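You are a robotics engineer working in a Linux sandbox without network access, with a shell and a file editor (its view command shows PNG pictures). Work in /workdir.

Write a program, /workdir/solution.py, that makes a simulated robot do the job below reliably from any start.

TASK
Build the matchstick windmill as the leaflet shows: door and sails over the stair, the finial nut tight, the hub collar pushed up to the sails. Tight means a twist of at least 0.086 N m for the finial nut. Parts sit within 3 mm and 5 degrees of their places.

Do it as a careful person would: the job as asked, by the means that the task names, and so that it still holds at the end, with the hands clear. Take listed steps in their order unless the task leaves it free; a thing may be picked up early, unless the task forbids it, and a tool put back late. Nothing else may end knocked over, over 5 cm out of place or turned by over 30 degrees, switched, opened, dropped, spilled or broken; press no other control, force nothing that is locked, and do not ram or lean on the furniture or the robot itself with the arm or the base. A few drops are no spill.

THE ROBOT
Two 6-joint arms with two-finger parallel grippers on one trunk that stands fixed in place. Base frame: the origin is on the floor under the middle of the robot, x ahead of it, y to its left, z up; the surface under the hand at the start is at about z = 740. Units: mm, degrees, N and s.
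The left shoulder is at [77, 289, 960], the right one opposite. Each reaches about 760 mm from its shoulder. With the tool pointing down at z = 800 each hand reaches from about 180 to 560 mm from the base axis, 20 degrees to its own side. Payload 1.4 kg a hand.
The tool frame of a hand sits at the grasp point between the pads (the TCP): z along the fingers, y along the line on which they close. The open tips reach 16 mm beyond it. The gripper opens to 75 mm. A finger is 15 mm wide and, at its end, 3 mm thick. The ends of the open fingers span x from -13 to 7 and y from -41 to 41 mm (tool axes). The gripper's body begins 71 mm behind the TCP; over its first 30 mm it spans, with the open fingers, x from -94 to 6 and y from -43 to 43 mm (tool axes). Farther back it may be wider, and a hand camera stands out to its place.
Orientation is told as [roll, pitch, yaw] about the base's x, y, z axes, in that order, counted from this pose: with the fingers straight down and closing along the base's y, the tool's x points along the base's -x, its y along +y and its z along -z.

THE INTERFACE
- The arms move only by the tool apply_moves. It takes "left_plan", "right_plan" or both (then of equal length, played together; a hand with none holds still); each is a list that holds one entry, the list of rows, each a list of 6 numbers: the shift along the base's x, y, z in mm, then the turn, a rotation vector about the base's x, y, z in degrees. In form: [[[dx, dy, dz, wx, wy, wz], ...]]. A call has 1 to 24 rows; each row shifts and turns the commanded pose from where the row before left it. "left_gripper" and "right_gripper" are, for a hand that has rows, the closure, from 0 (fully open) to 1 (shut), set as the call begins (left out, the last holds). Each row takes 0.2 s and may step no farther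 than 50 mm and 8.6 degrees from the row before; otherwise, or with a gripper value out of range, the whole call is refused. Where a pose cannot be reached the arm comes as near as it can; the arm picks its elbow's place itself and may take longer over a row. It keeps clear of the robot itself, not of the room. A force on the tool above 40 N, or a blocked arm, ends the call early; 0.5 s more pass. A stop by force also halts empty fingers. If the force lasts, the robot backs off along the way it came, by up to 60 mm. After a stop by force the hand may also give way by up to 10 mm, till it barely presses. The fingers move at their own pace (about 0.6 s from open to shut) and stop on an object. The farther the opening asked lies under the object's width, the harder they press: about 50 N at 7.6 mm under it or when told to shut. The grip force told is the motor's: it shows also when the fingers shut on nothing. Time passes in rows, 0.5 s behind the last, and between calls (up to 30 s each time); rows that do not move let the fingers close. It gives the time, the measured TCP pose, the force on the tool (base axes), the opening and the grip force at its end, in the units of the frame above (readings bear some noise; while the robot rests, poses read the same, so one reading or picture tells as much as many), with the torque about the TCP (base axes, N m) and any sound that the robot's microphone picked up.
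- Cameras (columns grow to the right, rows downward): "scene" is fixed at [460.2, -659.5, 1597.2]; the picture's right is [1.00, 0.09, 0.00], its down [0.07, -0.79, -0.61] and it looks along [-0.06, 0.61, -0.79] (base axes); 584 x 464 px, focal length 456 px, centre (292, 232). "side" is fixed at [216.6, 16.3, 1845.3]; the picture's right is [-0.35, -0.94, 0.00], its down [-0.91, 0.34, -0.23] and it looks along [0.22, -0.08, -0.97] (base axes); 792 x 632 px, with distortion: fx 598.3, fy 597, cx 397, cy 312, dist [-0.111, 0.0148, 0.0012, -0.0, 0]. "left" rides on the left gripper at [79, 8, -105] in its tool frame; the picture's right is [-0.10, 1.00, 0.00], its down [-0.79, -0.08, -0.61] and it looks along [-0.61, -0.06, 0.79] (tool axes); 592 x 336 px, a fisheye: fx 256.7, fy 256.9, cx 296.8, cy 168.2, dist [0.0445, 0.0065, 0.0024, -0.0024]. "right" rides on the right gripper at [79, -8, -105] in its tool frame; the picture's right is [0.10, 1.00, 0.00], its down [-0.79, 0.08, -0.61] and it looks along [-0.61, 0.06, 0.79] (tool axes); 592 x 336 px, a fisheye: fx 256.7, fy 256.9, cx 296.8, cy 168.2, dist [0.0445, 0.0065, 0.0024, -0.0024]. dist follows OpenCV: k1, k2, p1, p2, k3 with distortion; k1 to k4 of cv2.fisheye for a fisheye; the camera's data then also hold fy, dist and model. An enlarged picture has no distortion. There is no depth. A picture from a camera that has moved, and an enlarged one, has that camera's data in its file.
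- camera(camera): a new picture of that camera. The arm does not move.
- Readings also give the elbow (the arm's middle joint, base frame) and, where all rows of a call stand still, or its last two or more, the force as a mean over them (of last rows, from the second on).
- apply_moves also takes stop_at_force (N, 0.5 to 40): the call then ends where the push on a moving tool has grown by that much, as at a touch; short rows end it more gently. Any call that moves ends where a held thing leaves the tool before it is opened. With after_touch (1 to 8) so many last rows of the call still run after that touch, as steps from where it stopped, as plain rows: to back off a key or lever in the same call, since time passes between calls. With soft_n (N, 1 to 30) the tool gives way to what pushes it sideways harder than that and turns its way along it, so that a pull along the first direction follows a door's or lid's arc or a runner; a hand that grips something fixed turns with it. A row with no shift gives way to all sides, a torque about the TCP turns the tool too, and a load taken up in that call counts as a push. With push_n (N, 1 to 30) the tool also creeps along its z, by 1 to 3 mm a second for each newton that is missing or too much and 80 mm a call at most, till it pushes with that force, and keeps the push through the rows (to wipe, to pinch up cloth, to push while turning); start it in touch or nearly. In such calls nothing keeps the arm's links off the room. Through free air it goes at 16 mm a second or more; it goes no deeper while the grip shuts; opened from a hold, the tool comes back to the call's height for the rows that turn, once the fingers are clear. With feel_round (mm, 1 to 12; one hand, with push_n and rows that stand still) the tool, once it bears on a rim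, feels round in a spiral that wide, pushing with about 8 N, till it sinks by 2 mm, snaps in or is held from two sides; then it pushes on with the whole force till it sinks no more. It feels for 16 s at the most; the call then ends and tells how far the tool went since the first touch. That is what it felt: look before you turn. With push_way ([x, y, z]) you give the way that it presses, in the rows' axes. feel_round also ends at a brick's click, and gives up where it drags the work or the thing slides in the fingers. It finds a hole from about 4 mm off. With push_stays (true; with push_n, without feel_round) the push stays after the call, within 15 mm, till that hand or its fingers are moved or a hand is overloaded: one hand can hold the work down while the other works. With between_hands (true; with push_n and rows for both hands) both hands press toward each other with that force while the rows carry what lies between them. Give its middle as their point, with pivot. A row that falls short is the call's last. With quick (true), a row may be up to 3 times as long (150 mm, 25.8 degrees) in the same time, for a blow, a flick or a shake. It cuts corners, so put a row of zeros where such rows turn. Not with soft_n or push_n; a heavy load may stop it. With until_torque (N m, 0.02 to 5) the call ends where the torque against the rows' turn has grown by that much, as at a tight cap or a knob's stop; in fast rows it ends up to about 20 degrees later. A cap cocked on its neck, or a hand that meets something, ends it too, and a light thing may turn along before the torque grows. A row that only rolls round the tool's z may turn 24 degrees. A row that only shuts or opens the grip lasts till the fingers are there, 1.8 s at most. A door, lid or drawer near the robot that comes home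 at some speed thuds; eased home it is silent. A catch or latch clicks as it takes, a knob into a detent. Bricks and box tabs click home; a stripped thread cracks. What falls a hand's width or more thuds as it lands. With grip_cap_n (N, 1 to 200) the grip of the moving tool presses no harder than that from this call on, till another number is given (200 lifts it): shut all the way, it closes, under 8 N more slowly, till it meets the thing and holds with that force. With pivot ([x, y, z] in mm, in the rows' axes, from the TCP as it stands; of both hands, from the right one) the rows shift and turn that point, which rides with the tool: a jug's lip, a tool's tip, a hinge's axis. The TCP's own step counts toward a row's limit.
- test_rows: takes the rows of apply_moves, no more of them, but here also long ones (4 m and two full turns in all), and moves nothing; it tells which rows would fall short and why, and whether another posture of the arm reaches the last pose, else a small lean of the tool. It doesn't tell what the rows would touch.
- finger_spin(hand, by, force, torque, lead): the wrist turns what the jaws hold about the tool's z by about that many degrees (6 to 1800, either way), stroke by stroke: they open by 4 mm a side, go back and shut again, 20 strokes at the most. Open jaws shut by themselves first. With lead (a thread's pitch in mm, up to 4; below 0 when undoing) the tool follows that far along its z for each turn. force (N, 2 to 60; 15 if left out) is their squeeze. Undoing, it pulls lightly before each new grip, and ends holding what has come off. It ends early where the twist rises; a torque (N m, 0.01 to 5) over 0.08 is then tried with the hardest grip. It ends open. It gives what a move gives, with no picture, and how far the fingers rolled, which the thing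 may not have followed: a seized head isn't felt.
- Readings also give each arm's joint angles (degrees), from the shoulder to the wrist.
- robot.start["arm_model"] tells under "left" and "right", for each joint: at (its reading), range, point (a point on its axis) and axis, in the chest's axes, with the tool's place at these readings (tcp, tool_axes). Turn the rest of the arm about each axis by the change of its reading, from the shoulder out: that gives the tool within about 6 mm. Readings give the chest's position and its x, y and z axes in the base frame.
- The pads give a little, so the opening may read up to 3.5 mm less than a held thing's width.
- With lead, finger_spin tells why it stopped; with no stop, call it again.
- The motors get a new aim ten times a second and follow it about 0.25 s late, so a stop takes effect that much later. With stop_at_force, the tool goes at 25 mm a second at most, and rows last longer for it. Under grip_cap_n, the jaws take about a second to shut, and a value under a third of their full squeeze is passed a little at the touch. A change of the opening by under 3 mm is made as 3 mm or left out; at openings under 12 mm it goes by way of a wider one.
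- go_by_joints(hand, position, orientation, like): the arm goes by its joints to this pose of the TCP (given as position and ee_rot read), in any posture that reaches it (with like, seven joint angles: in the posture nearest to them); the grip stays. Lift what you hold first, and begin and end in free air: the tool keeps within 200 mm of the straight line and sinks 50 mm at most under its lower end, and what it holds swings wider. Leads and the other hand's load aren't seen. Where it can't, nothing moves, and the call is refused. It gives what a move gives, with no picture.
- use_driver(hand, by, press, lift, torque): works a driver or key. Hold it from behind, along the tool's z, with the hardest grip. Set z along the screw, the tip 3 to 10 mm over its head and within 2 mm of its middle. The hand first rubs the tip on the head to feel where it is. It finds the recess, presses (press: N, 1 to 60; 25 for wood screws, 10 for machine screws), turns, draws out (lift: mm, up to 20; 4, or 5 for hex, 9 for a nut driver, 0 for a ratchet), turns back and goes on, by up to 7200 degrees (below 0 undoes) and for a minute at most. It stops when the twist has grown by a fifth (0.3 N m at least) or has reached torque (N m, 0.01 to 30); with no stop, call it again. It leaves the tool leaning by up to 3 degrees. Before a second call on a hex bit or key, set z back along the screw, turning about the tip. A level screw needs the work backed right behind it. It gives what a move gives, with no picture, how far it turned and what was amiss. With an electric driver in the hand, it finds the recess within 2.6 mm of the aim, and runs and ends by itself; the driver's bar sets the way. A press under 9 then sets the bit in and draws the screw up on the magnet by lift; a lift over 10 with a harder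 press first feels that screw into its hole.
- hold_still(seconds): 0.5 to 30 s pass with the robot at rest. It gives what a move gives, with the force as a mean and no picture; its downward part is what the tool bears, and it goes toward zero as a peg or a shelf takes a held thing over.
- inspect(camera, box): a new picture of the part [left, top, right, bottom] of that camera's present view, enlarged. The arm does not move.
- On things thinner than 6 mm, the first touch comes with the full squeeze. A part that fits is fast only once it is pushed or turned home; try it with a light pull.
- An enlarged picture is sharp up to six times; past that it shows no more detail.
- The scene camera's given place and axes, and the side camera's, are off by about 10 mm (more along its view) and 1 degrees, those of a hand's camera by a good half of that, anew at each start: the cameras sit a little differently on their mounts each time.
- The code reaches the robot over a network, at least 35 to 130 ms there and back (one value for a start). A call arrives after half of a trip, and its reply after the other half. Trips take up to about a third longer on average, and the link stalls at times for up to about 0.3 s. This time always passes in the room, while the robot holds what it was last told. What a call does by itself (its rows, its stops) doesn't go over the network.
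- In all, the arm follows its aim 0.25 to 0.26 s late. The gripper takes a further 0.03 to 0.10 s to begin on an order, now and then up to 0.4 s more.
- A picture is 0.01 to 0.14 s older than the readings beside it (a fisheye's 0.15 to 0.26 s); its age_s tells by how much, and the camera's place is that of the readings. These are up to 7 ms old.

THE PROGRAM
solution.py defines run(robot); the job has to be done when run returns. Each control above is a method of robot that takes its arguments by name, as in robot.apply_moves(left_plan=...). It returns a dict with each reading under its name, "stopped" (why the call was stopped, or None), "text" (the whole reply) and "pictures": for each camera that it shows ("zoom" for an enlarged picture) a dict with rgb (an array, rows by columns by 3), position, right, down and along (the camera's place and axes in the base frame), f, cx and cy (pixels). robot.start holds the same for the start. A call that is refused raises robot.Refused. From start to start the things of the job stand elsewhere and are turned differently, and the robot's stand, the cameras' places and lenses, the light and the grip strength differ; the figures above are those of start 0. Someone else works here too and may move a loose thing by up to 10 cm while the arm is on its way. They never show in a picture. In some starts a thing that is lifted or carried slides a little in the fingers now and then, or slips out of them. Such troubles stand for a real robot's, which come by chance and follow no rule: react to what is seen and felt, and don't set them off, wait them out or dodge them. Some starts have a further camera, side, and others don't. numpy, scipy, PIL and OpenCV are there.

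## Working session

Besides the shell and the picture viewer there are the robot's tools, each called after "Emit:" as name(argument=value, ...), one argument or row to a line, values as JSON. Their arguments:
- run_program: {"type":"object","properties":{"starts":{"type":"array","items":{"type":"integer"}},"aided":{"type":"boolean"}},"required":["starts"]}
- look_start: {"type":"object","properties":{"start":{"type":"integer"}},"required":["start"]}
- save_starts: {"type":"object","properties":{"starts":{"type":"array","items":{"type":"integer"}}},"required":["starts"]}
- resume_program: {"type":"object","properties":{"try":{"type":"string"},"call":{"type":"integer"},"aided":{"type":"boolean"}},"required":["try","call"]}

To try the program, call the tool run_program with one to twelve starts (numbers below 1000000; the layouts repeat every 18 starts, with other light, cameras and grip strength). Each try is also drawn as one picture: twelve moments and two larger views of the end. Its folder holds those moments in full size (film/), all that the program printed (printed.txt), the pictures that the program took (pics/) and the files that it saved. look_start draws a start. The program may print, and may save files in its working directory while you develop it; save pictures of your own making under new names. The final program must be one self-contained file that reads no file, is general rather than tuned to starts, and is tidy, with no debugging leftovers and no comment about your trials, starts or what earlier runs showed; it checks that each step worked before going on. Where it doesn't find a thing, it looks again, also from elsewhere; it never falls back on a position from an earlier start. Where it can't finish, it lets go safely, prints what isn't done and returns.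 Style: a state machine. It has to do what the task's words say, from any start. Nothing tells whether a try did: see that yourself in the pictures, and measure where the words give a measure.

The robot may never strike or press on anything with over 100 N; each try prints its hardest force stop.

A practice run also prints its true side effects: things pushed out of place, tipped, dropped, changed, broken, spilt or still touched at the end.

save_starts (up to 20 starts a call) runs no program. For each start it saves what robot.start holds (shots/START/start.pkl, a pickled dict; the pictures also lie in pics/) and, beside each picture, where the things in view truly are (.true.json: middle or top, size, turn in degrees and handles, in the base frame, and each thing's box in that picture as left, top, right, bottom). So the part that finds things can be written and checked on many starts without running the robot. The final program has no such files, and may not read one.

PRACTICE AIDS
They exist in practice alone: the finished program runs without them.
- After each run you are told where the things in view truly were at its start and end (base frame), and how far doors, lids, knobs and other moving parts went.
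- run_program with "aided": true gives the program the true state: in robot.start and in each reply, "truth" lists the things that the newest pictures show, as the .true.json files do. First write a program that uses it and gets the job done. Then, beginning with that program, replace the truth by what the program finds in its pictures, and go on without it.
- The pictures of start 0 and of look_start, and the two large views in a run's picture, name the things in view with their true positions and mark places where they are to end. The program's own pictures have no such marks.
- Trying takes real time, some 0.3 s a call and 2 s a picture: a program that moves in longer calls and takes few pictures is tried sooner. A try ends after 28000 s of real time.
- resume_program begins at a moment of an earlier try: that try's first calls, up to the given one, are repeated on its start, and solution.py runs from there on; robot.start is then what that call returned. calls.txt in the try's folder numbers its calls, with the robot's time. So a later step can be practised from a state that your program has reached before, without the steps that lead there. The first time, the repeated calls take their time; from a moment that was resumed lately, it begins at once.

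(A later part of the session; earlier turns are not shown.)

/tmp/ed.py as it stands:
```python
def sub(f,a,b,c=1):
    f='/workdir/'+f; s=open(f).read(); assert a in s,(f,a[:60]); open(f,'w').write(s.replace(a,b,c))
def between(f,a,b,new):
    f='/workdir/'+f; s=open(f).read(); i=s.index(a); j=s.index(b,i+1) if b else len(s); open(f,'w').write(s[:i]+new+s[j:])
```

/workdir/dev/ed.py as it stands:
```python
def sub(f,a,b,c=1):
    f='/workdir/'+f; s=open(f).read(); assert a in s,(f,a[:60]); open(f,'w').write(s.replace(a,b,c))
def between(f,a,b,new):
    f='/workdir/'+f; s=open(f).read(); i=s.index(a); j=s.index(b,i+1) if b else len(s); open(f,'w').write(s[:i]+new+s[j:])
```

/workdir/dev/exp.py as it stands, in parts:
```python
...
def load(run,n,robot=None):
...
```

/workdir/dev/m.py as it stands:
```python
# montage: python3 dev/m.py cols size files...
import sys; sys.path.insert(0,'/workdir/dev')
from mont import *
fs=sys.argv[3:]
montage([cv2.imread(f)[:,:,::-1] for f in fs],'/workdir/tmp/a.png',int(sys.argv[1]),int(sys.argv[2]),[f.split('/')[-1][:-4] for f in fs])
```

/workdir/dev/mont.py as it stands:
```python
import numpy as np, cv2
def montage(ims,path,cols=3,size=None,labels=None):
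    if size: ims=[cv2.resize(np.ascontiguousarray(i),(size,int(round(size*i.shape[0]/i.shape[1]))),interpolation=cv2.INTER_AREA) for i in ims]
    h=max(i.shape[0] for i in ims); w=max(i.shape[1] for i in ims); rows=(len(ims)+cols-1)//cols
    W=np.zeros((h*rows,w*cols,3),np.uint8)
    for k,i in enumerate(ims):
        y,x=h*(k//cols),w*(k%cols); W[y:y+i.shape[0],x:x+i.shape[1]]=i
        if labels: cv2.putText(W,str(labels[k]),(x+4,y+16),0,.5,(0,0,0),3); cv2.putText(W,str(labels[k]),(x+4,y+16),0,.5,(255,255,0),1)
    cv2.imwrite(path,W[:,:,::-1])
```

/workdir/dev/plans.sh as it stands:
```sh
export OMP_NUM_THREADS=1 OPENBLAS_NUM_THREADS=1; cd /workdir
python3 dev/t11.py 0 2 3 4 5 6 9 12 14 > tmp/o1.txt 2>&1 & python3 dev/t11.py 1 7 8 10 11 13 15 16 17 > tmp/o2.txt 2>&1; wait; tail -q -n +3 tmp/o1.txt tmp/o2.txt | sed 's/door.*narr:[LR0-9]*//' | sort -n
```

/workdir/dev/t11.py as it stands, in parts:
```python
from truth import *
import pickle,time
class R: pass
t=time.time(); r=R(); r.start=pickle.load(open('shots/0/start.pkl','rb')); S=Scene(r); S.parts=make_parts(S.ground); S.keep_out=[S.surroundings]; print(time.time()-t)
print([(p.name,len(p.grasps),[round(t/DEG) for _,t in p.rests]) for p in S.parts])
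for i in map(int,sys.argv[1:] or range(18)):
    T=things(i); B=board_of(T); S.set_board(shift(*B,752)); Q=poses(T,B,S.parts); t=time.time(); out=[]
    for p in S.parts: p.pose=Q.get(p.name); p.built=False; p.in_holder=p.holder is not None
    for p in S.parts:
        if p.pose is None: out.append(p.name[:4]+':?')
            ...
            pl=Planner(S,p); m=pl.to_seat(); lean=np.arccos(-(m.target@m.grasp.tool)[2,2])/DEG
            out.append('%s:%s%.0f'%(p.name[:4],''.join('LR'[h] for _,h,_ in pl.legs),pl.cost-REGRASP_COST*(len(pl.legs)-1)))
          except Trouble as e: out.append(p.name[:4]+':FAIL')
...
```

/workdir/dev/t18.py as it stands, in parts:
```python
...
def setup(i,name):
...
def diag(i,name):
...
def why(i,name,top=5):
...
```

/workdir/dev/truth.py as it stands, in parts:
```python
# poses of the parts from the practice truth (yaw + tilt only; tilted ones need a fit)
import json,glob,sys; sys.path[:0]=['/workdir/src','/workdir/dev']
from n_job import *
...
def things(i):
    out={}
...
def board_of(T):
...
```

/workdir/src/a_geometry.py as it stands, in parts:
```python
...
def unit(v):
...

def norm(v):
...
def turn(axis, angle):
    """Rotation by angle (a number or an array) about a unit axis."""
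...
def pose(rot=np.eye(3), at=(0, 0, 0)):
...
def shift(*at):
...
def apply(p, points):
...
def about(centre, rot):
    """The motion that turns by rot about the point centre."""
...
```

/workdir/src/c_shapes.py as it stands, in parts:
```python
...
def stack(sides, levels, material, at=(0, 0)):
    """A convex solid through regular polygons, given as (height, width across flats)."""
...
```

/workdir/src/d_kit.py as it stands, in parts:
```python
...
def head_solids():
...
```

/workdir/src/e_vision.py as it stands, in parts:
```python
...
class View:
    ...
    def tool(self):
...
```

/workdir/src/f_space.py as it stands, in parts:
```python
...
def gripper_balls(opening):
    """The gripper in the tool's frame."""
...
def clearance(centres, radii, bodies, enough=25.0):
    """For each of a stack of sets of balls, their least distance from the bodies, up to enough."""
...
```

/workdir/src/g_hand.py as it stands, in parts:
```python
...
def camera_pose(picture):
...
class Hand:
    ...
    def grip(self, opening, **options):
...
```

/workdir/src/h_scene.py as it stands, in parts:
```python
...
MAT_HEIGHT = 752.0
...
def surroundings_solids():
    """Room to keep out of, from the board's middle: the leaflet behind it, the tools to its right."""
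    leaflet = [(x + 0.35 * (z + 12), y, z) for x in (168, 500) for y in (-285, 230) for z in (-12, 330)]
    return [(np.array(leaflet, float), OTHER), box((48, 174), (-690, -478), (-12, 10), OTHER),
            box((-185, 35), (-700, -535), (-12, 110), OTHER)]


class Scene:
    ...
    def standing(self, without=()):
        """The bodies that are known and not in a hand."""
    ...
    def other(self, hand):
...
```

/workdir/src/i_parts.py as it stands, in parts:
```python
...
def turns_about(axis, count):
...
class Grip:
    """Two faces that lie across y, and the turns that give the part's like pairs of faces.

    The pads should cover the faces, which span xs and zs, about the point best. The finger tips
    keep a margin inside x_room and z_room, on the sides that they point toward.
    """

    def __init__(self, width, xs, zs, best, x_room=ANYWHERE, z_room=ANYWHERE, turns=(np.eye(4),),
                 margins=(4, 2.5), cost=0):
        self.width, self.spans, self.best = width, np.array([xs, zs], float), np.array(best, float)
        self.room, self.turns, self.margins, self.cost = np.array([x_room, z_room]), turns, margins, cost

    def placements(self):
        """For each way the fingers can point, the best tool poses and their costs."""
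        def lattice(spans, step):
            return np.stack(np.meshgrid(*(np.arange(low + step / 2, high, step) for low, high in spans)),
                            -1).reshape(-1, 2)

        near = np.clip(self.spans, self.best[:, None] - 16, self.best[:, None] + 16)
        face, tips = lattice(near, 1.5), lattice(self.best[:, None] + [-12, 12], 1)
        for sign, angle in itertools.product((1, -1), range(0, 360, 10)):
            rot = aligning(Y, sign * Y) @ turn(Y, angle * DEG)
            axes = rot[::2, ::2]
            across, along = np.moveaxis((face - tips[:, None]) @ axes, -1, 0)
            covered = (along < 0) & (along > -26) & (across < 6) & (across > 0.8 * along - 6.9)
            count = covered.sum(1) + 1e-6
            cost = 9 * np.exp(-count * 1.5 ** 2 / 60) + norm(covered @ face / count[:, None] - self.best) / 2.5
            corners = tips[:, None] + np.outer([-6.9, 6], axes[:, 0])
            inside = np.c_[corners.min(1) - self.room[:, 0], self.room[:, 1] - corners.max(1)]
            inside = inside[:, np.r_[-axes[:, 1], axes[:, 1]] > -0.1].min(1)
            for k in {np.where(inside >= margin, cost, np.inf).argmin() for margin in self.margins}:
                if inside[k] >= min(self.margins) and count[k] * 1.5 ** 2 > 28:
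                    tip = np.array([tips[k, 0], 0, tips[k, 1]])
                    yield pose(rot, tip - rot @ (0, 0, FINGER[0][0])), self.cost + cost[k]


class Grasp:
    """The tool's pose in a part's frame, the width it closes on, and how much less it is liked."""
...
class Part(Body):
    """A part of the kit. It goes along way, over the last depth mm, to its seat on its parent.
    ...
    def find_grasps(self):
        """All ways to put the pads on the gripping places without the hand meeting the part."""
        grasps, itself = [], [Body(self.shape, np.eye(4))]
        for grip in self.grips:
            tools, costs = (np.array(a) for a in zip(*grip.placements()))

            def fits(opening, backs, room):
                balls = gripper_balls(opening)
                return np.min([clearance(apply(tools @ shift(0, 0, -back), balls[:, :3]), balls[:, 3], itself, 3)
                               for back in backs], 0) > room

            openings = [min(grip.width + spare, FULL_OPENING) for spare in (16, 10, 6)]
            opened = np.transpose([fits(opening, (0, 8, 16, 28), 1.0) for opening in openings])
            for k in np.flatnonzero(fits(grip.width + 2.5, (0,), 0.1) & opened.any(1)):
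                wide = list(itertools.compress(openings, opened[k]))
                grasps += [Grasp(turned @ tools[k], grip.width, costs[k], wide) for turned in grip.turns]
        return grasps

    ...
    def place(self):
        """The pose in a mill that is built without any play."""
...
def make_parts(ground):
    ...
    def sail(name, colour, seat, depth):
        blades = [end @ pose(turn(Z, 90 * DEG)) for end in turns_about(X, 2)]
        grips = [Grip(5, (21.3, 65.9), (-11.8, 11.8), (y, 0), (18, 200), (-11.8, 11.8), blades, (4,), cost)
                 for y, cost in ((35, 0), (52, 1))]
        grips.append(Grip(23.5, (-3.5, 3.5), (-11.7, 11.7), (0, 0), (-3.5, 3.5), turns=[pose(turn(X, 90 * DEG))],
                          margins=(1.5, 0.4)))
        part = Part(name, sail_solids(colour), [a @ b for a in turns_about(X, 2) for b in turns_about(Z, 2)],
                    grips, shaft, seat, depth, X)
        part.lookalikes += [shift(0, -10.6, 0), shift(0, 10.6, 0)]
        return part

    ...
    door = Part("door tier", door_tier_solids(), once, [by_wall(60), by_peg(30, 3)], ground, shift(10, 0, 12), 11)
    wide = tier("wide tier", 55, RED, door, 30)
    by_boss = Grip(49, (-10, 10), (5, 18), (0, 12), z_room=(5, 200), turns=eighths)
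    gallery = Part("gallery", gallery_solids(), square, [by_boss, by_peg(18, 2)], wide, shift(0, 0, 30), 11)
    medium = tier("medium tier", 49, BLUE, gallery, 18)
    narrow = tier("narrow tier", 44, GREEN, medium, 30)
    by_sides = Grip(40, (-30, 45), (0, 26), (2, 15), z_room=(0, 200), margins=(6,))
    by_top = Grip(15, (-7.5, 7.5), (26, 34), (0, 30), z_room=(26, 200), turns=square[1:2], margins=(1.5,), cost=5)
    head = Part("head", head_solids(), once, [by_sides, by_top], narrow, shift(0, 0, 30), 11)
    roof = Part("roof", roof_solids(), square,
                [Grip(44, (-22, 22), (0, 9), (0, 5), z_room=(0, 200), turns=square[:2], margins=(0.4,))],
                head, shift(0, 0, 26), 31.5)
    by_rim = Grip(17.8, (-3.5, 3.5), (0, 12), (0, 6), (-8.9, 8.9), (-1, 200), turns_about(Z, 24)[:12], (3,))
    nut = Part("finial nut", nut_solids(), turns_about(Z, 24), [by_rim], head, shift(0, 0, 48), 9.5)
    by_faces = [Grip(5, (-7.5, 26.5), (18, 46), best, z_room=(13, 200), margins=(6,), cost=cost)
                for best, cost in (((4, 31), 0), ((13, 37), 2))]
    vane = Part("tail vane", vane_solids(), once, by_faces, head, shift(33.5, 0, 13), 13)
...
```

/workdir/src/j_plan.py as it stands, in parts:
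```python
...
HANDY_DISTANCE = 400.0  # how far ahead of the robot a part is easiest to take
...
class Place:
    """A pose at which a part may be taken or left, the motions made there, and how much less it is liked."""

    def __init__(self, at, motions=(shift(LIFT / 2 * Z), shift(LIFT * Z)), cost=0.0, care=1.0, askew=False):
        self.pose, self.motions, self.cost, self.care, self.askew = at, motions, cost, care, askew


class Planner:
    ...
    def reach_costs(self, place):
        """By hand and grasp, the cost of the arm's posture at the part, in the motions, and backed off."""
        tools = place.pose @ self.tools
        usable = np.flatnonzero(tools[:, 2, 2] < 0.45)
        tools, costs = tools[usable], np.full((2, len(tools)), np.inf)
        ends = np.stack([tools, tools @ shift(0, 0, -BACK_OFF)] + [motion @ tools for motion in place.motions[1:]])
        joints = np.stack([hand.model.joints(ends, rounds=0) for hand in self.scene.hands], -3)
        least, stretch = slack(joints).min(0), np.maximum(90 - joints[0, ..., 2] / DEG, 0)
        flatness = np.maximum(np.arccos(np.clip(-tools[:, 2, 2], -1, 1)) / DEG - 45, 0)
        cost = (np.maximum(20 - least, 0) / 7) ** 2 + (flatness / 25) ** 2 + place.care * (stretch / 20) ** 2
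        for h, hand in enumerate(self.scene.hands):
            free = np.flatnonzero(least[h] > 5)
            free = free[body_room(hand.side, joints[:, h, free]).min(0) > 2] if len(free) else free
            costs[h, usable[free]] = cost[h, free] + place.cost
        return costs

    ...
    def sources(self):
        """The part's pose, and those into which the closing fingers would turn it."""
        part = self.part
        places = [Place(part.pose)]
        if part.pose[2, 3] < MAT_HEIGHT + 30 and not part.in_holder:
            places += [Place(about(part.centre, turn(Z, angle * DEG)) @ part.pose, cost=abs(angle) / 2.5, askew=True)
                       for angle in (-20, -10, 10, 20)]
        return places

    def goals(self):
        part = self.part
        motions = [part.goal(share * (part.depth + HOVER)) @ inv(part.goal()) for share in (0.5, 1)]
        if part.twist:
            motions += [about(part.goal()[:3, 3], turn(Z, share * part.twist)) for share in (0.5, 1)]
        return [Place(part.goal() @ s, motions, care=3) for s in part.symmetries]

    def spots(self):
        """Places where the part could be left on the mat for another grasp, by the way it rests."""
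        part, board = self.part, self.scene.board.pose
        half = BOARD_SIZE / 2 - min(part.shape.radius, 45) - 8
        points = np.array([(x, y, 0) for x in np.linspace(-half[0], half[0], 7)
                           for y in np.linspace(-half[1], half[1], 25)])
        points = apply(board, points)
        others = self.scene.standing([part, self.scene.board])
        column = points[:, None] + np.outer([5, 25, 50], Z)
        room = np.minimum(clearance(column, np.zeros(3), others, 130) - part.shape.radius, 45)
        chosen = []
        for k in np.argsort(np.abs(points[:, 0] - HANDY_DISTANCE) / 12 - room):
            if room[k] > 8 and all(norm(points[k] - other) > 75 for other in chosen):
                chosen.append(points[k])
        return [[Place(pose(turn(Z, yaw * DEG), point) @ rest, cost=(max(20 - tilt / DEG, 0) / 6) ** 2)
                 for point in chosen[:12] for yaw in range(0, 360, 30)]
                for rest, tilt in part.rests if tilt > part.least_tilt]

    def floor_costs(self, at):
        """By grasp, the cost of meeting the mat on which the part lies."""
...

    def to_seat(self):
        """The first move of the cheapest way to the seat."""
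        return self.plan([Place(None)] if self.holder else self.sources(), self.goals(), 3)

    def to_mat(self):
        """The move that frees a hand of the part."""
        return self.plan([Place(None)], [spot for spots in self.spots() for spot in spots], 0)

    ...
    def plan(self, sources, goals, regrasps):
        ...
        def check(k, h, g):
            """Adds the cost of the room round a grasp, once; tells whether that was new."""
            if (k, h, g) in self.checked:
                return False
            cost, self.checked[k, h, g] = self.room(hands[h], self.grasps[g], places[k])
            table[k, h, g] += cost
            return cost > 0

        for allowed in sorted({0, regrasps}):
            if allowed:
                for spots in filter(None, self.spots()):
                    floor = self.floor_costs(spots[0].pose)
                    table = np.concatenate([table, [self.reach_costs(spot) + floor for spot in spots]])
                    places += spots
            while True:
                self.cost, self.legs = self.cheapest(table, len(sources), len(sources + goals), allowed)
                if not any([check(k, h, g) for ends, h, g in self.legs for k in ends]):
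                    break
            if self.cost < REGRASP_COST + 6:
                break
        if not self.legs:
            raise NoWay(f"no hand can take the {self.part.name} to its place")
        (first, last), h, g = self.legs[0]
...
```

View /workdir/tmp/a.png

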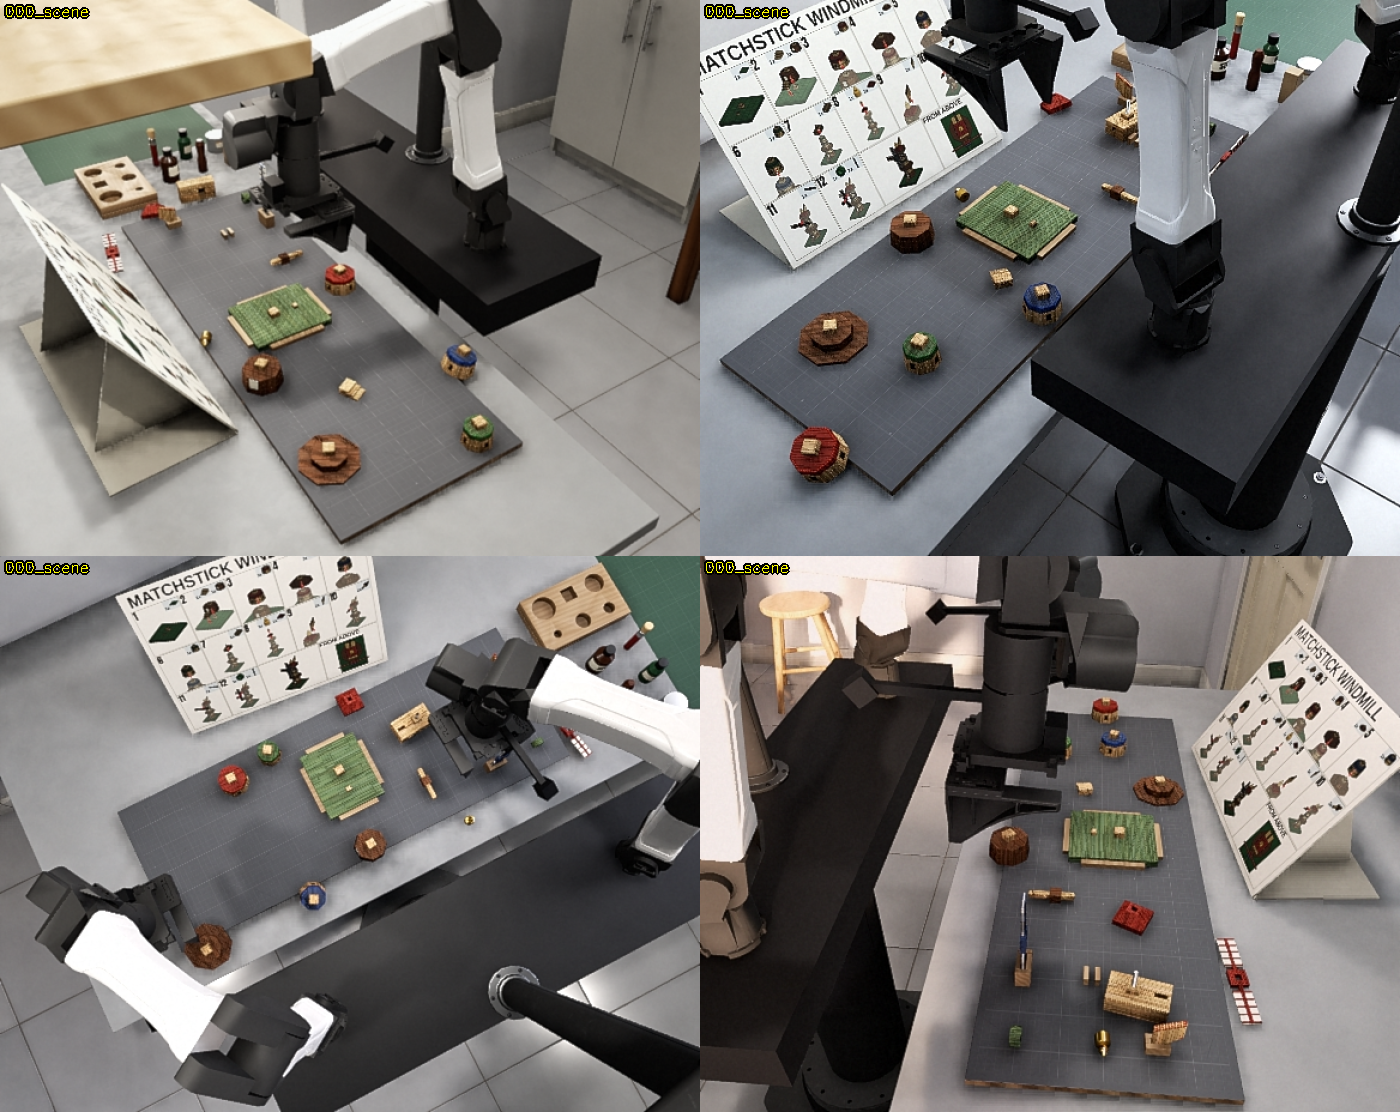

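```bash
cd /workdir; cat > /tmp/e.py <<'EOF'
import sys; sys.path.insert(0,'/workdir/dev')
from ed import *
f='src/i_parts.py'
sub(f,'''    keep a margin inside x_room and z_room, on the sides that they point toward.
    """''','''    keep a margin inside x_room and z_room, on the sides that they point toward, and the fingers
    keep off the spans in the_way.
    """''')
sub(f,'''margins=(4, 2.5), cost=0):''','''margins=(4, 2.5), cost=0, the_way=((0, 0), (0, 0))):''')
sub(f,'''np.array([x_room, z_room]), turns, margins, cost
''','''np.array([x_room, z_room]), turns, margins, cost
        self.the_way = the_way
''')
sub(f,'''            across, along = np.moveaxis((face - tips[:, None]) @ axes, -1, 0)
            covered = (along < 0) & (along > -26) & (across < 6) & (across > 0.8 * along - 6.9)
''','''            covered, blocked = (under_finger((points - tips[:, None]) @ axes) for points in (face, obstacle))
''')
sub(f,'''        near = np.clip(self.spans''','''        def under_finger(points):
            across, along = np.moveaxis(points, -1, 0)
            return (along < 0) & (along > -26) & (across < 6) & (across > 0.8 * along - 6.9)

        near = np.clip(self.spans''')
sub(f,'''        face, tips = lattice(near, 1.5), lattice(self.best[:, None] + [-12, 12], 1)''','''        face, tips = lattice(near, 1.5), lattice(self.best[:, None] + [-12, 12], 1)
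        obstacle = lattice(self.the_way, 0.5)''')
sub(f,'''axes[:, 1]] > -0.1].min(1)''','''axes[:, 1]] > -0.1].min(1) - 100 * blocked.any(1)''')
sub(f,'''count[k] * 1.5 ** 2 > 28''','''count[k] * 1.5 ** 2 > 26''')
between(f,'        for grip in self.grips:','        return grasps','''        for grip in self.grips:
            tools, costs = (np.array(a) for a in zip(*grip.placements()))

            def fits(opening, backs, room):
                balls, ways = gripper_balls(opening), [grip.turns[0] @ tools @ shift(0, 0, -back) for back in backs]
                return np.min([clearance(apply(way, balls[:, :3]), balls[:, 3], itself, 3) for way in ways], 0) > room

            openings = [min(grip.width + spare, FULL_OPENING) for spare in (16, 10, 6)]
            opened = np.transpose([fits(opening, (0, 8, 16, 28), 1.0) for opening in openings])
            for k in np.flatnonzero(fits(grip.width + 2.5, (0,), 0.1) & opened.any(1)):
                wide = list(itertools.compress(openings, opened[k]))
                grasps += [Grasp(turned @ tools[k], grip.width, costs[k], wide) for turned in grip.turns]
''')
sub(f,'''                          margins=(1.5, 0.4)))
''','''                          margins=(1.5, 0.4), cost=3))
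        grips.append(Grip(23.5, (-3.5, 3.5), (2, 11.7), (0, 7), (-3.5, 3.5), turns=turns_about(X, 2),
                          margins=(0.4,), cost=3, the_way=((-4, 4), (-3.5, 3.5))))
''')
sub(f,'''    head = Part("head", head_solids(), once, [by_sides, by_top]''','''    by_height = Grip(26, (12, 45), (-20, 20), (22, 0), z_room=(-20, 20), turns=[pose(turn(X, 90 * DEG), (0, 0, 13))],
                     margins=(6,), cost=2, the_way=((-10, 10), (-10, 10)))
    head = Part("head", head_solids(), once, [by_sides, by_top, by_height]''')
f='src/j_plan.py'
between(f,'    def spots(self):','    def to_seat(','''    def free_points(self):
        """Points on the mat with room for the part, spread over the board and thickest where both hands reach."""
        part, board = self.part, self.scene.board
        half = BOARD_SIZE / 2 - min(part.shape.radius, 45) - 8
        points = apply(board.pose, [(x, y, 0) for x in np.linspace(-half[0], half[0], 9)
                                    for y in np.linspace(-half[1], half[1], 31)])
        column = points[:, None] + np.outer([5, 25, 50], Z)
        room = clearance(column, np.zeros(3), self.scene.standing([part, board]), 130) - part.shape.radius
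        chosen = []
        for k in np.argsort(norm((points[:, :2] - [HANDY_DISTANCE, 0]) / [10, 16]) - np.minimum(room, 30)):
            if room[k] > 6 and all(norm(points[k] - other) > 60 + abs(other[1]) / 8 for other in chosen):
                chosen.append(points[k])
        return chosen[:13]

    def clear_of_floor(self, rest):
        """By grasp, whether the hand keeps off a plane on which the part rests."""
        tools, lowest = rest @ self.tools, np.zeros(len(self.tools))
        openings = np.array([grasp.openings[-1] for grasp in self.grasps])
        for opening in set(openings):
            balls, own = gripper_balls(opening), openings == opening
            lowest[own] = (apply(tools[own], balls[:, :3])[..., 2] - balls[:, 3]).min(1)
        return lowest > -3.5

    def spots(self, usable):
        """Places where the part could be left on the mat for another grasp, if it comes by a usable one."""
        part, points, spots = self.part, self.free_points(), []
        for rest, tilt in part.rests:
            sides = {tuple((rest @ s)[2, :3].round(2) + 0): rest @ s for s in part.symmetries}
            sides = sorted(((side, self.clear_of_floor(side)) for side in sides.values()),
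                           key=lambda option: -(option[1] & usable).sum())
            for k, (side, clear) in enumerate(sides[:2] if tilt > part.least_tilt else ()):
                if k == 0 or (clear & usable).any():
                    spots += [Place(pose(turn(Z, yaw * DEG), point) @ side, grasps=clear,
                                    cost=(max(20 - tilt / DEG, 0) / 6) ** 2)
                              for point in points for yaw in range(0, 360, 30)]
        return spots

''')
sub(f,'''[spot for spots in self.spots() for spot in spots]''','''self.spots(np.arange(len(self.tools)) == len(self.part.grasps))''')
sub(f,'''                for spots in filter(None, self.spots()):
                    floor = self.floor_costs(spots[0].pose)
                    table = np.concatenate([table, [self.reach_costs(spot) + floor for spot in spots]])
                    places += spots
''','''                for k, h, g in zip(*np.nonzero(np.isfinite(table[:1]))):
                    check(k, h, g)
                spots = self.spots(np.isfinite(table[0]).any(0))
                table, places = np.array([*table, *map(self.reach_costs, spots)]), places + spots
''')
sub(f,'''care=1.0, askew=False):
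        self.pose, self.motions, self.cost, self.care, self.askew = at, motions, cost, care, askew''','''care=1.0, askew=False,
                 grasps=True):
        self.pose, self.motions, self.cost, self.care = at, motions, cost, care
        self.askew, self.grasps = askew, grasps''')
sub(f,'''np.flatnonzero(tools[:, 2, 2] < 0.45)''','''np.flatnonzero((tools[:, 2, 2] < 0.45) & place.grasps)''')
sub(f,'''        ends = np.stack([tools, tools''','''        if not len(usable):
            return costs
        ends = np.stack([tools, tools''')
EOF
python3 /tmp/e.py; sed -i "s/ | sed 's.door.*narr:\[LR0-9\]\*..'//" dev/plans.sh; sed -i "s/out.append('%s:%s%.0f'%(p.name\[:4\]/(len(pl.legs)>1 or pl.cost>12) and out.append('%s:%s%.0f'%(p.name[:4]/" dev/t11.py; time bash dev/plans.sh; head -2 tmp/o1.txt | cut -c1-700
```

```text
0 [474.  30.] 1s roof:R13 fini:R18
1 [474.  30.] 2s stai:LL6 head:L15
2 [374.  80.] 4s stai:LL4 wind:RL6 hub :RL6
3 [374. 180.] 6s head:RL12 roof:RL6 fini:L19 tail:L14 wind:LL6 red :R15 hub :RL6
4 [374.  30.] 3s wind:RL6 hub :RL6
5 [474.  80.] 3s stai:LL5 head:R18 roof:R14 tail:RL11 red :L16
6 [424. 180.] 3s stai:RL15 roof:R16 tail:RL11 hub :R14
7 [424. 180.] 5s fini:RR19 tail:RL11 hub :R14
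8 [474.  80.] 5s stai:L19 head:RR19 fini:R23 tail:RL15
9 [474. 130.] 10s head:R23 fini:RL26 tail:RL11 hub :R13
10 [524. 180.] 5s stai:LL5 head:RLL12 roof:RL9 tail:RL15 red :LL25
11 [474. 230.] 8s stai:L16 fini:RL27 tail:RL14 red :L12
12 [474. 130.] 5s stai:LL5 head:LL14 roof:RL8 fini:R20 tail:RL11 red :R18 hub :R13
13 [424.  80.] 2s hub :R20
14 [374. 180.] 11s stai:L18 roof:RL9 fini:LR25 tail:L14 wind:LL6 red :FAIL hub :RL6
15 [474. 130.] 6s door:LL5 roof:R21 fini:L21 tail:RL11 red :R17 hub :R13
16 [424.  80.] 2s hub :R20
17 [474.  30.] 2s head:R15 red :FAIL
7.7802512645721436
[('stair', 109, [65, 25, 25, 23, 6, 23]), ('door tier', 408, [62, 22, 22, 22, 22, 22, 22, 22, 22, 5, 5, 5, 5, 13, 13, 13, 13, 15]), ('wide tier', 408, [60, 22, 22, 7, 16, 15]), ('gallery', 360, [80, 6, 14, 18]), ('medium tier', 396, [57, 22, 22, 11, 19, 16]), ('narrow tier', 396, [54, 22, 22, 13, 16]), ('head', 160, [56, 32, 32, 18, 18, 18, 19]), ('roof', 144, [65, 7, 38]), ('finial nut', 816, [48, 9]), ('tail vane', 144, [10, 80, 80, 9, 8]), ('wind shaft', 272, [34, 6]), ('red sail', 421, [16, 73]), ('blue sail', 421, [16, 73]), ('hub collar', 544, [23, 61, 23])]
real	0m55.149s
user	1m39.220s
sys	0m0.534s
```

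```bash
cd /workdir; export OMP_NUM_THREADS=1 OPENBLAS_NUM_THREADS=1; cat > /tmp/a.py <<'EOF'
import sys; sys.path.insert(0,'/workdir/dev')
from t18 import *
for a in ((17,'red'),(14,'red'),(3,'red'),(16,'red')): diag(*a)
p,B=setup(17,'red'); print(p.pose.round(2))
for g in p.grasps:
    if g.width>20 and g.tool[0,2]>=0 and g.tool[1,1]>0.5 and g.tool[2,2]<=0.01 and g.tool[2,3]>0: print(g.tool[:3,2].round(2),g.tool[:3,0].round(1),apply(g.tool,(0,0,16)),round(g.cost,1),g.openings)
EOF
python3 /tmp/a.py | cut -c1-220
```

```text
17 red sail rel [ 173. -253.   -9.] abs [ 647. -223.  743.] up [-1.  0.  0.] grasps 421 rests [16, 73]
  src reach 118 room 0 []
  goal reach 320 room 304 [(3, 'L', 5, [0.0, -0.77, -0.64]), (3, 'L', 5, [0.0, -0.77, -0.64]), (3, 'R', 5, [-0.0, 0.87, -0.5])]
14 red sail rel [-157. -318.    0.] abs [ 217. -138.  752.] up [0. 0. 1.] grasps 421 rests [16, 73]
  src reach 111 room 0 []
  goal reach 425 room 361 [(2, 'L', 5, [-0.0, -0.64, -0.77]), (2, 'L', 5, [-0.0, -0.64, -0.77]), (2, 'L', 5, [-0.0, -0.34, -0.94])]
3 red sail rel [ 191. -353.   -9.] abs [ 565. -173.  743.] up [-1.  0.  0.] grasps 421 rests [16, 73]
  src reach 390 room 37 [(8, 'R', 23.5, [0.1, 0.49, -0.87]), (9, 'R', 23.5, [0.07, 0.34, -0.94]), (9, 'R', 23.5, [0.1, 0.49, -0.87])]
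  goal reach 425 room 361 [(2, 'L', 5, [-0.0, -0.64, -0.77]), (2, 'L', 5, [-0.0, -0.64, -0.77]), (2, 'L', 5, [-0.0, -0.34, -0.94])]
16 red sail rel [-102. -443.   -4.] abs [ 322. -363.  748.] up [-1.  0.  0.] grasps 421 rests [16, 73]
  src reach 278 room 60 [(7, 'R', 23.5, [0.0, -0.0, -1.0]), (7, 'R', 23.5, [0.17, 0.03, -0.98]), (8, 'R', 23.5, [-0.17, -0.03, -0.98])]
  goal reach 359 room 335 [(2, 'L', 5, [-0.0, -0.77, -0.64]), (2, 'L', 5, [-0.0, -0.77, -0.64]), (2, 'L', 5, [-0.0, -0.77, -0.64])]
[[  -0.     0.1   -1.   647. ]
 [  -0.    -1.    -0.1 -223. ]
 [  -1.     0.     0.   743. ]
 [   0.     0.     0.     1. ]]
[ 1. -0.  0.] [ 0. -0. -1.] [2.5 0.  9.5] 7.5 [33.5, 29.5]
[ 1.  -0.  -0.2] [-0.2  0.  -1. ] [1.5 0.  9.5] 8.6 [33.5, 29.5]
[ 0.6 -0.  -0.8] [-0.8  0.  -0.6] [-3.5  0.   3.5] 9.2 [29.5]
[ 0.5 -0.  -0.9] [-0.9  0.  -0.5] [-3.5  0.   3.5] 8.4 [29.5]
[ 0.3 -0.  -0.9] [-0.9  0.  -0.3] [-3.5  0.   3.5] 7.6 [29.5]
[ 0.2 -0.  -1. ] [-1.   0.  -0.2] [-4.5  0.   3.5] 7.4 [29.5]
```

```bash
cd /workdir; export OMP_NUM_THREADS=1 OPENBLAS_NUM_THREADS=1; cat > /tmp/e.py <<'EOF'
import sys; sys.path.insert(0,'/workdir/dev')
from ed import *
f='src/i_parts.py'
sub(f,"margins=(1.5, 0.4), cost=3))","margins=(1.5, -0.6), cost=3))")
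sub(f,"margins=(0.4,), cost=3, the_way=((-4, 4), (-3.5, 3.5))))","margins=(-0.6,), cost=3, the_way=((-3, 3), (-2.75, 2.75))))")
sub(f,"(0, 8, 16, 28), 1.0)","(0, 8, 16, 28), 0.25)")
EOF
python3 /tmp/e.py; cat >> /tmp/a.py <<'EOF'
why(17,'red',3); why(14,'red',3)
EOF
python3 /tmp/a.py | cut -c1-220 | grep -v "goal reach"
```

```text
17 red sail rel [ 173. -253.   -9.] abs [ 647. -223.  743.] up [-1.  0.  0.] grasps 459 rests [16, 73]
  src reach 138 room 0 []
14 red sail rel [-157. -318.    0.] abs [ 217. -138.  752.] up [0. 0. 1.] grasps 459 rests [16, 73]
  src reach 126 room 0 []
3 red sail rel [ 191. -353.   -9.] abs [ 565. -173.  743.] up [-1.  0.  0.] grasps 459 rests [16, 73]
  src reach 415 room 39 [(8, 'R', 23.5, [0.1, 0.49, -0.87]), (9, 'R', 23.5, [0.07, 0.34, -0.94]), (9, 'R', 23.5, [0.1, 0.49, -0.87])]
16 red sail rel [-102. -443.   -4.] abs [ 322. -363.  748.] up [-1.  0.  0.] grasps 459 rests [16, 73]
  src reach 350 room 60 [(6, 'R', 23.5, [0.0, -0.0, -1.0]), (7, 'R', 23.5, [-0.17, -0.03, -0.98]), (7, 'R', 23.5, [0.17, 0.03, -0.98])]
[[  -0.     0.1   -1.   647. ]
 [  -0.    -1.    -0.1 -223. ]
 [  -1.     0.     0.   743. ]
 [   0.     0.     0.     1. ]]
[ 1. -0.  0.] [ 0. -0. -1.] [3.5 0.  9.5] 6.7 [33.5, 29.5]
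[ 1.  -0.  -0.2] [-0.2  0.  -1. ] [2.5 0.  8.5] 7.5 [33.5, 29.5]
[ 0.9 -0.  -0.3] [-0.3  0.  -0.9] [1.5 0.  8.5] 8.7 [33.5, 29.5]
[ 0.9 -0.  -0.5] [-0.5  0.  -0.9] [-0.5  0.   6.5] 9.5 [33.5, 29.5]
[ 0.8 -0.  -0.6] [-0.6  0.  -0.8] [-0.5  0.   5.5] 8.7 [33.5, 29.5]
[ 0.6 -0.  -0.8] [-0.8  0.  -0.6] [-1.5  0.   4.5] 8.3 [33.5, 29.5]
[ 0.5 -0.  -0.9] [-0.9  0.  -0.5] [-2.5  0.   3.5] 7.6 [33.5, 29.5]
[ 0.3 -0.  -0.9] [-0.9  0.  -0.3] [-3.5  0.   2.5] 7.0 [33.5, 29.5]
[ 0.2 -0.  -1. ] [-1.   0.  -0.2] [-3.5  0.   2.5] 6.5 [33.5, 29.5]
17 red
   ('R', 23.5, [0.64, 0.06, -0.77], {'board': -0.4, 'surr': -3.3})
   ('R', 23.5, [0.5, 0.04, -0.87], {'board': 0.5, 'surr': -5.0})
   ('R', 23.5, [0.76, 0.07, -0.64], {'board': -7.8, 'hold': -6.6, 'surr': -3.2})
14 red
   ('L', 23.5, [-0.34, -0.02, -0.94], {'board': 0.4, 'blue sail': -8.2})
   ('R', 23.5, [-0.64, -0.03, -0.77], {'board': 0.3, 'hold': -6.3, 'blue sail': -12.4})
   ('L', 23.5, [-0.17, -0.01, -0.98], {'board': 2.3, 'blue sail': -15.1})
```

```bash
cd /workdir; export OMP_NUM_THREADS=1 OPENBLAS_NUM_THREADS=1; cat > /tmp/a.py <<'EOF'
import sys; sys.path.insert(0,'/workdir/dev')
from truth import *
import collections
D=collections.defaultdict(list)
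for i in range(18):
    T=things(i); B=board_of(T)
    for t in T:
        if not any(k in t['name'] for k in('tier','mill','sail','shaft','collar','nut','vane','stair')): D[t['name']].append((i,(np.array(t['centre'])-[*B,752]).round().tolist(),t['size'],t['yaw']))
for k,v in D.items(): print(k,len(v),v[:3])
# leaflet corners in scene pictures: overlay the keep-out
import pickle
ims=[]
for i in (17,3,16,0):
    T=things(i); B=board_of(T); p=pickle.load(open(f'shots/{i}/start.pkl','rb'))['pictures']['scene']; im=cv2.resize(p['rgb'],None,fx=2,fy=2,interpolation=cv2.INTER_CUBIC); C=camera_pose(p)
    def pr(P): l=apply(inv(C),np.array(P,float)+[*B,752]); return (l[:,:2]/l[:,2:]*p['f']+[p['cx'],p['cy']])*2
    cv2.polylines(im,[pr([(168,-285,-12),(168,230,-12),(288,230,330),(288,-285,330)]).astype(np.int32)],True,(255,0,0),1)
    cv2.polylines(im,[pr([(150,-420,0),(150,420,0),(-150,420,0),(-150,-420,0)]).astype(np.int32)],True,(0,255,0),1)
    cv2.imwrite(f'tmp/l{i}.png',im[...,::-1])
EOF
python3 /tmp/a.py | cut -c1-250; python3 dev/m.py 2 700 tmp/l17.png tmp/l3.png tmp/l16.png tmp/l0.png
```

```text
rubbing cork 6 [(0, [-155.0, -562.0, 19.0], [26.0, 26.0, 62.0], -90.0), (9, [-155.0, -562.0, 19.0], [26.0, 26.0, 62.0], -90.0), (10, [-155.0, -562.0, 19.0], [26.0, 26.0, 62.0], -90.0)]
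burnisher 6 [(0, [-85.0, -562.0, 27.0], [22.0, 22.0, 78.0], -90.0), (3, [-85.0, -562.0, 27.0], [22.0, 22.0, 78.0], -90.0), (9, [-85.0, -562.0, 27.0], [22.0, 22.0, 78.0], -90.0)]
wax brush 1 [(3, [-5.0, -642.0, 33.0], [17.0, 17.0, 90.0], -90.0)]
wax tin 1 [(10, [-155.0, -642.0, 8.0], [48.0, 48.0, 40.0], -90.0)]
```

View /workdir/tmp/a.png

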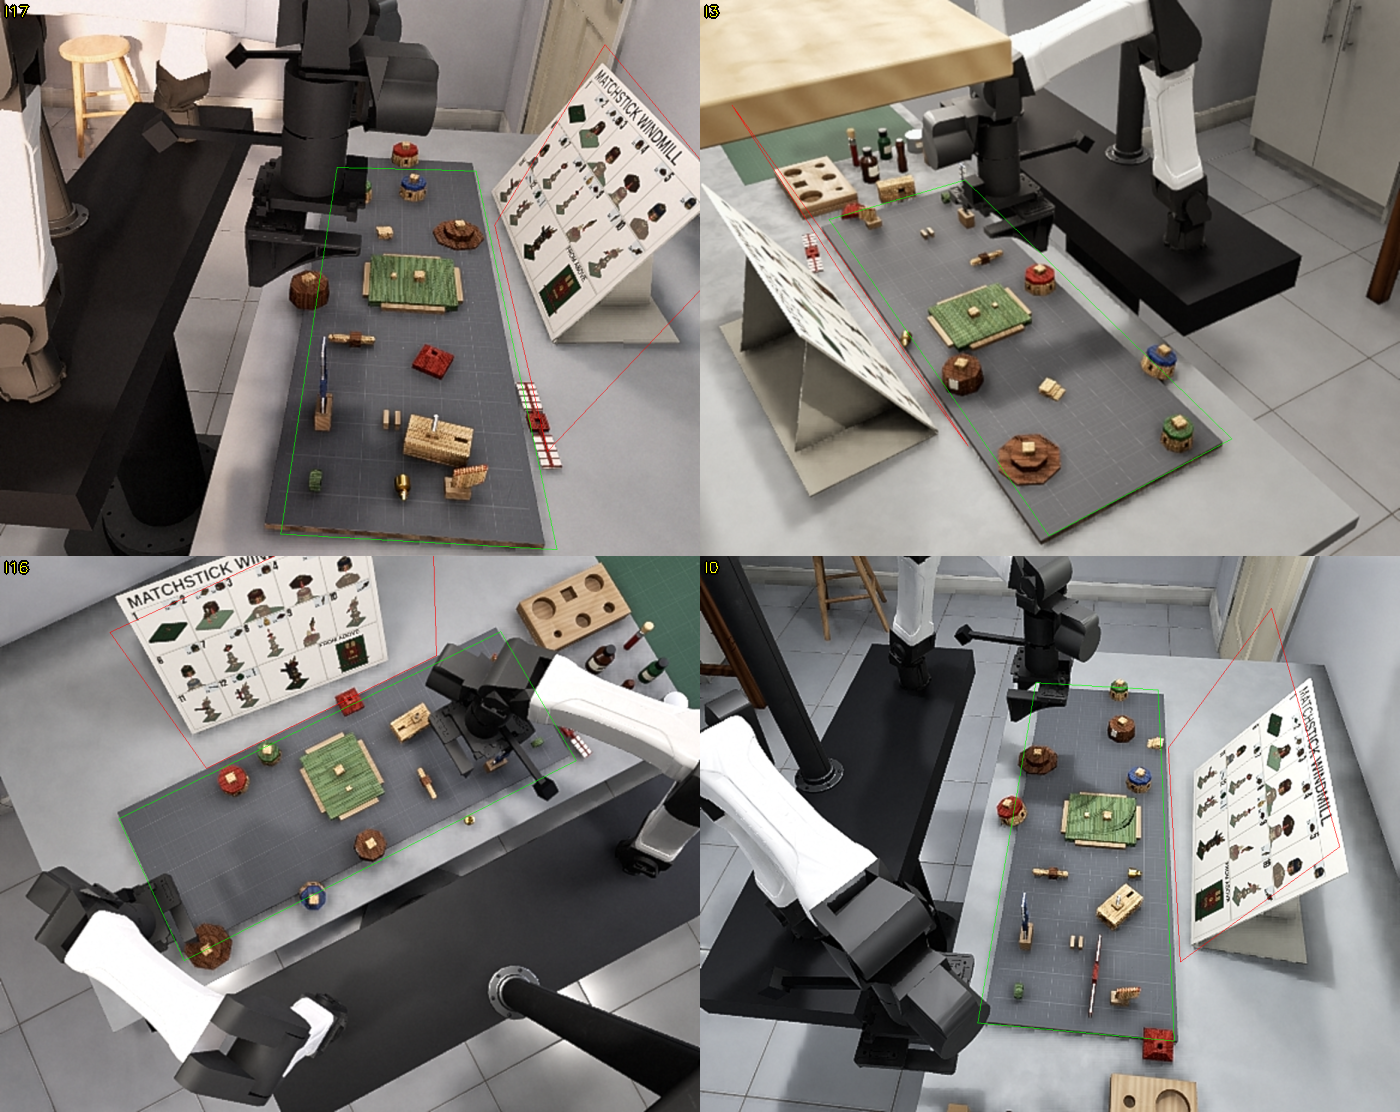

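```bash
cd /workdir; export OMP_NUM_THREADS=1 OPENBLAS_NUM_THREADS=1; cat > /tmp/e.py <<'EOF'
import sys; sys.path.insert(0,'/workdir/dev')
from ed import *
sub('src/h_scene.py',"for x in (168, 500)","for x in (180, 500)")
f='src/j_plan.py'
between(f,'''        part = self.part
        places = [Place(part.pose)]''','    def goals(','''        part = self.part
        places = [Place(part.pose)]
        if part.pose[2, 3] < MAT_HEIGHT + 30 and not part.in_holder:
            places += [Place(about(part.centre, turn(Z, angle * DEG)) @ part.pose, cost=abs(angle) / 2.5, askew=True)
                       for angle in (-20, -10, 10, 20)]
            thin = np.array([grasp.width < 8 for grasp in self.grasps])
            hinge = np.cross(Z, (part.pose @ self.tools[thin.argmax()])[:3, 1])
            places += [Place(about(part.centre, turn(unit(hinge), angle * DEG)) @ part.pose, cost=abs(angle) / 1.5,
                             askew=True, grasps=thin) for angle in (-12, 12) if thin.any() and norm(hinge) > 0.9]
        return places

''')
EOF
python3 /tmp/e.py; python3 dev/t11.py 14 17 3 16 | tail -n +3
```

```text
14 [374. 180.] 7s stai:L18 fini:LL20 tail:L14 wind:LL6 red :L20 hub :RL6
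17 [474.  30.] 2s head:R15 red :RR26
3 [374. 180.] 5s head:RL12 roof:RL6 fini:L17 tail:L14 wind:LL6 red :R14 hub :RL6
16 [424.  80.] 2s hub :R20
```

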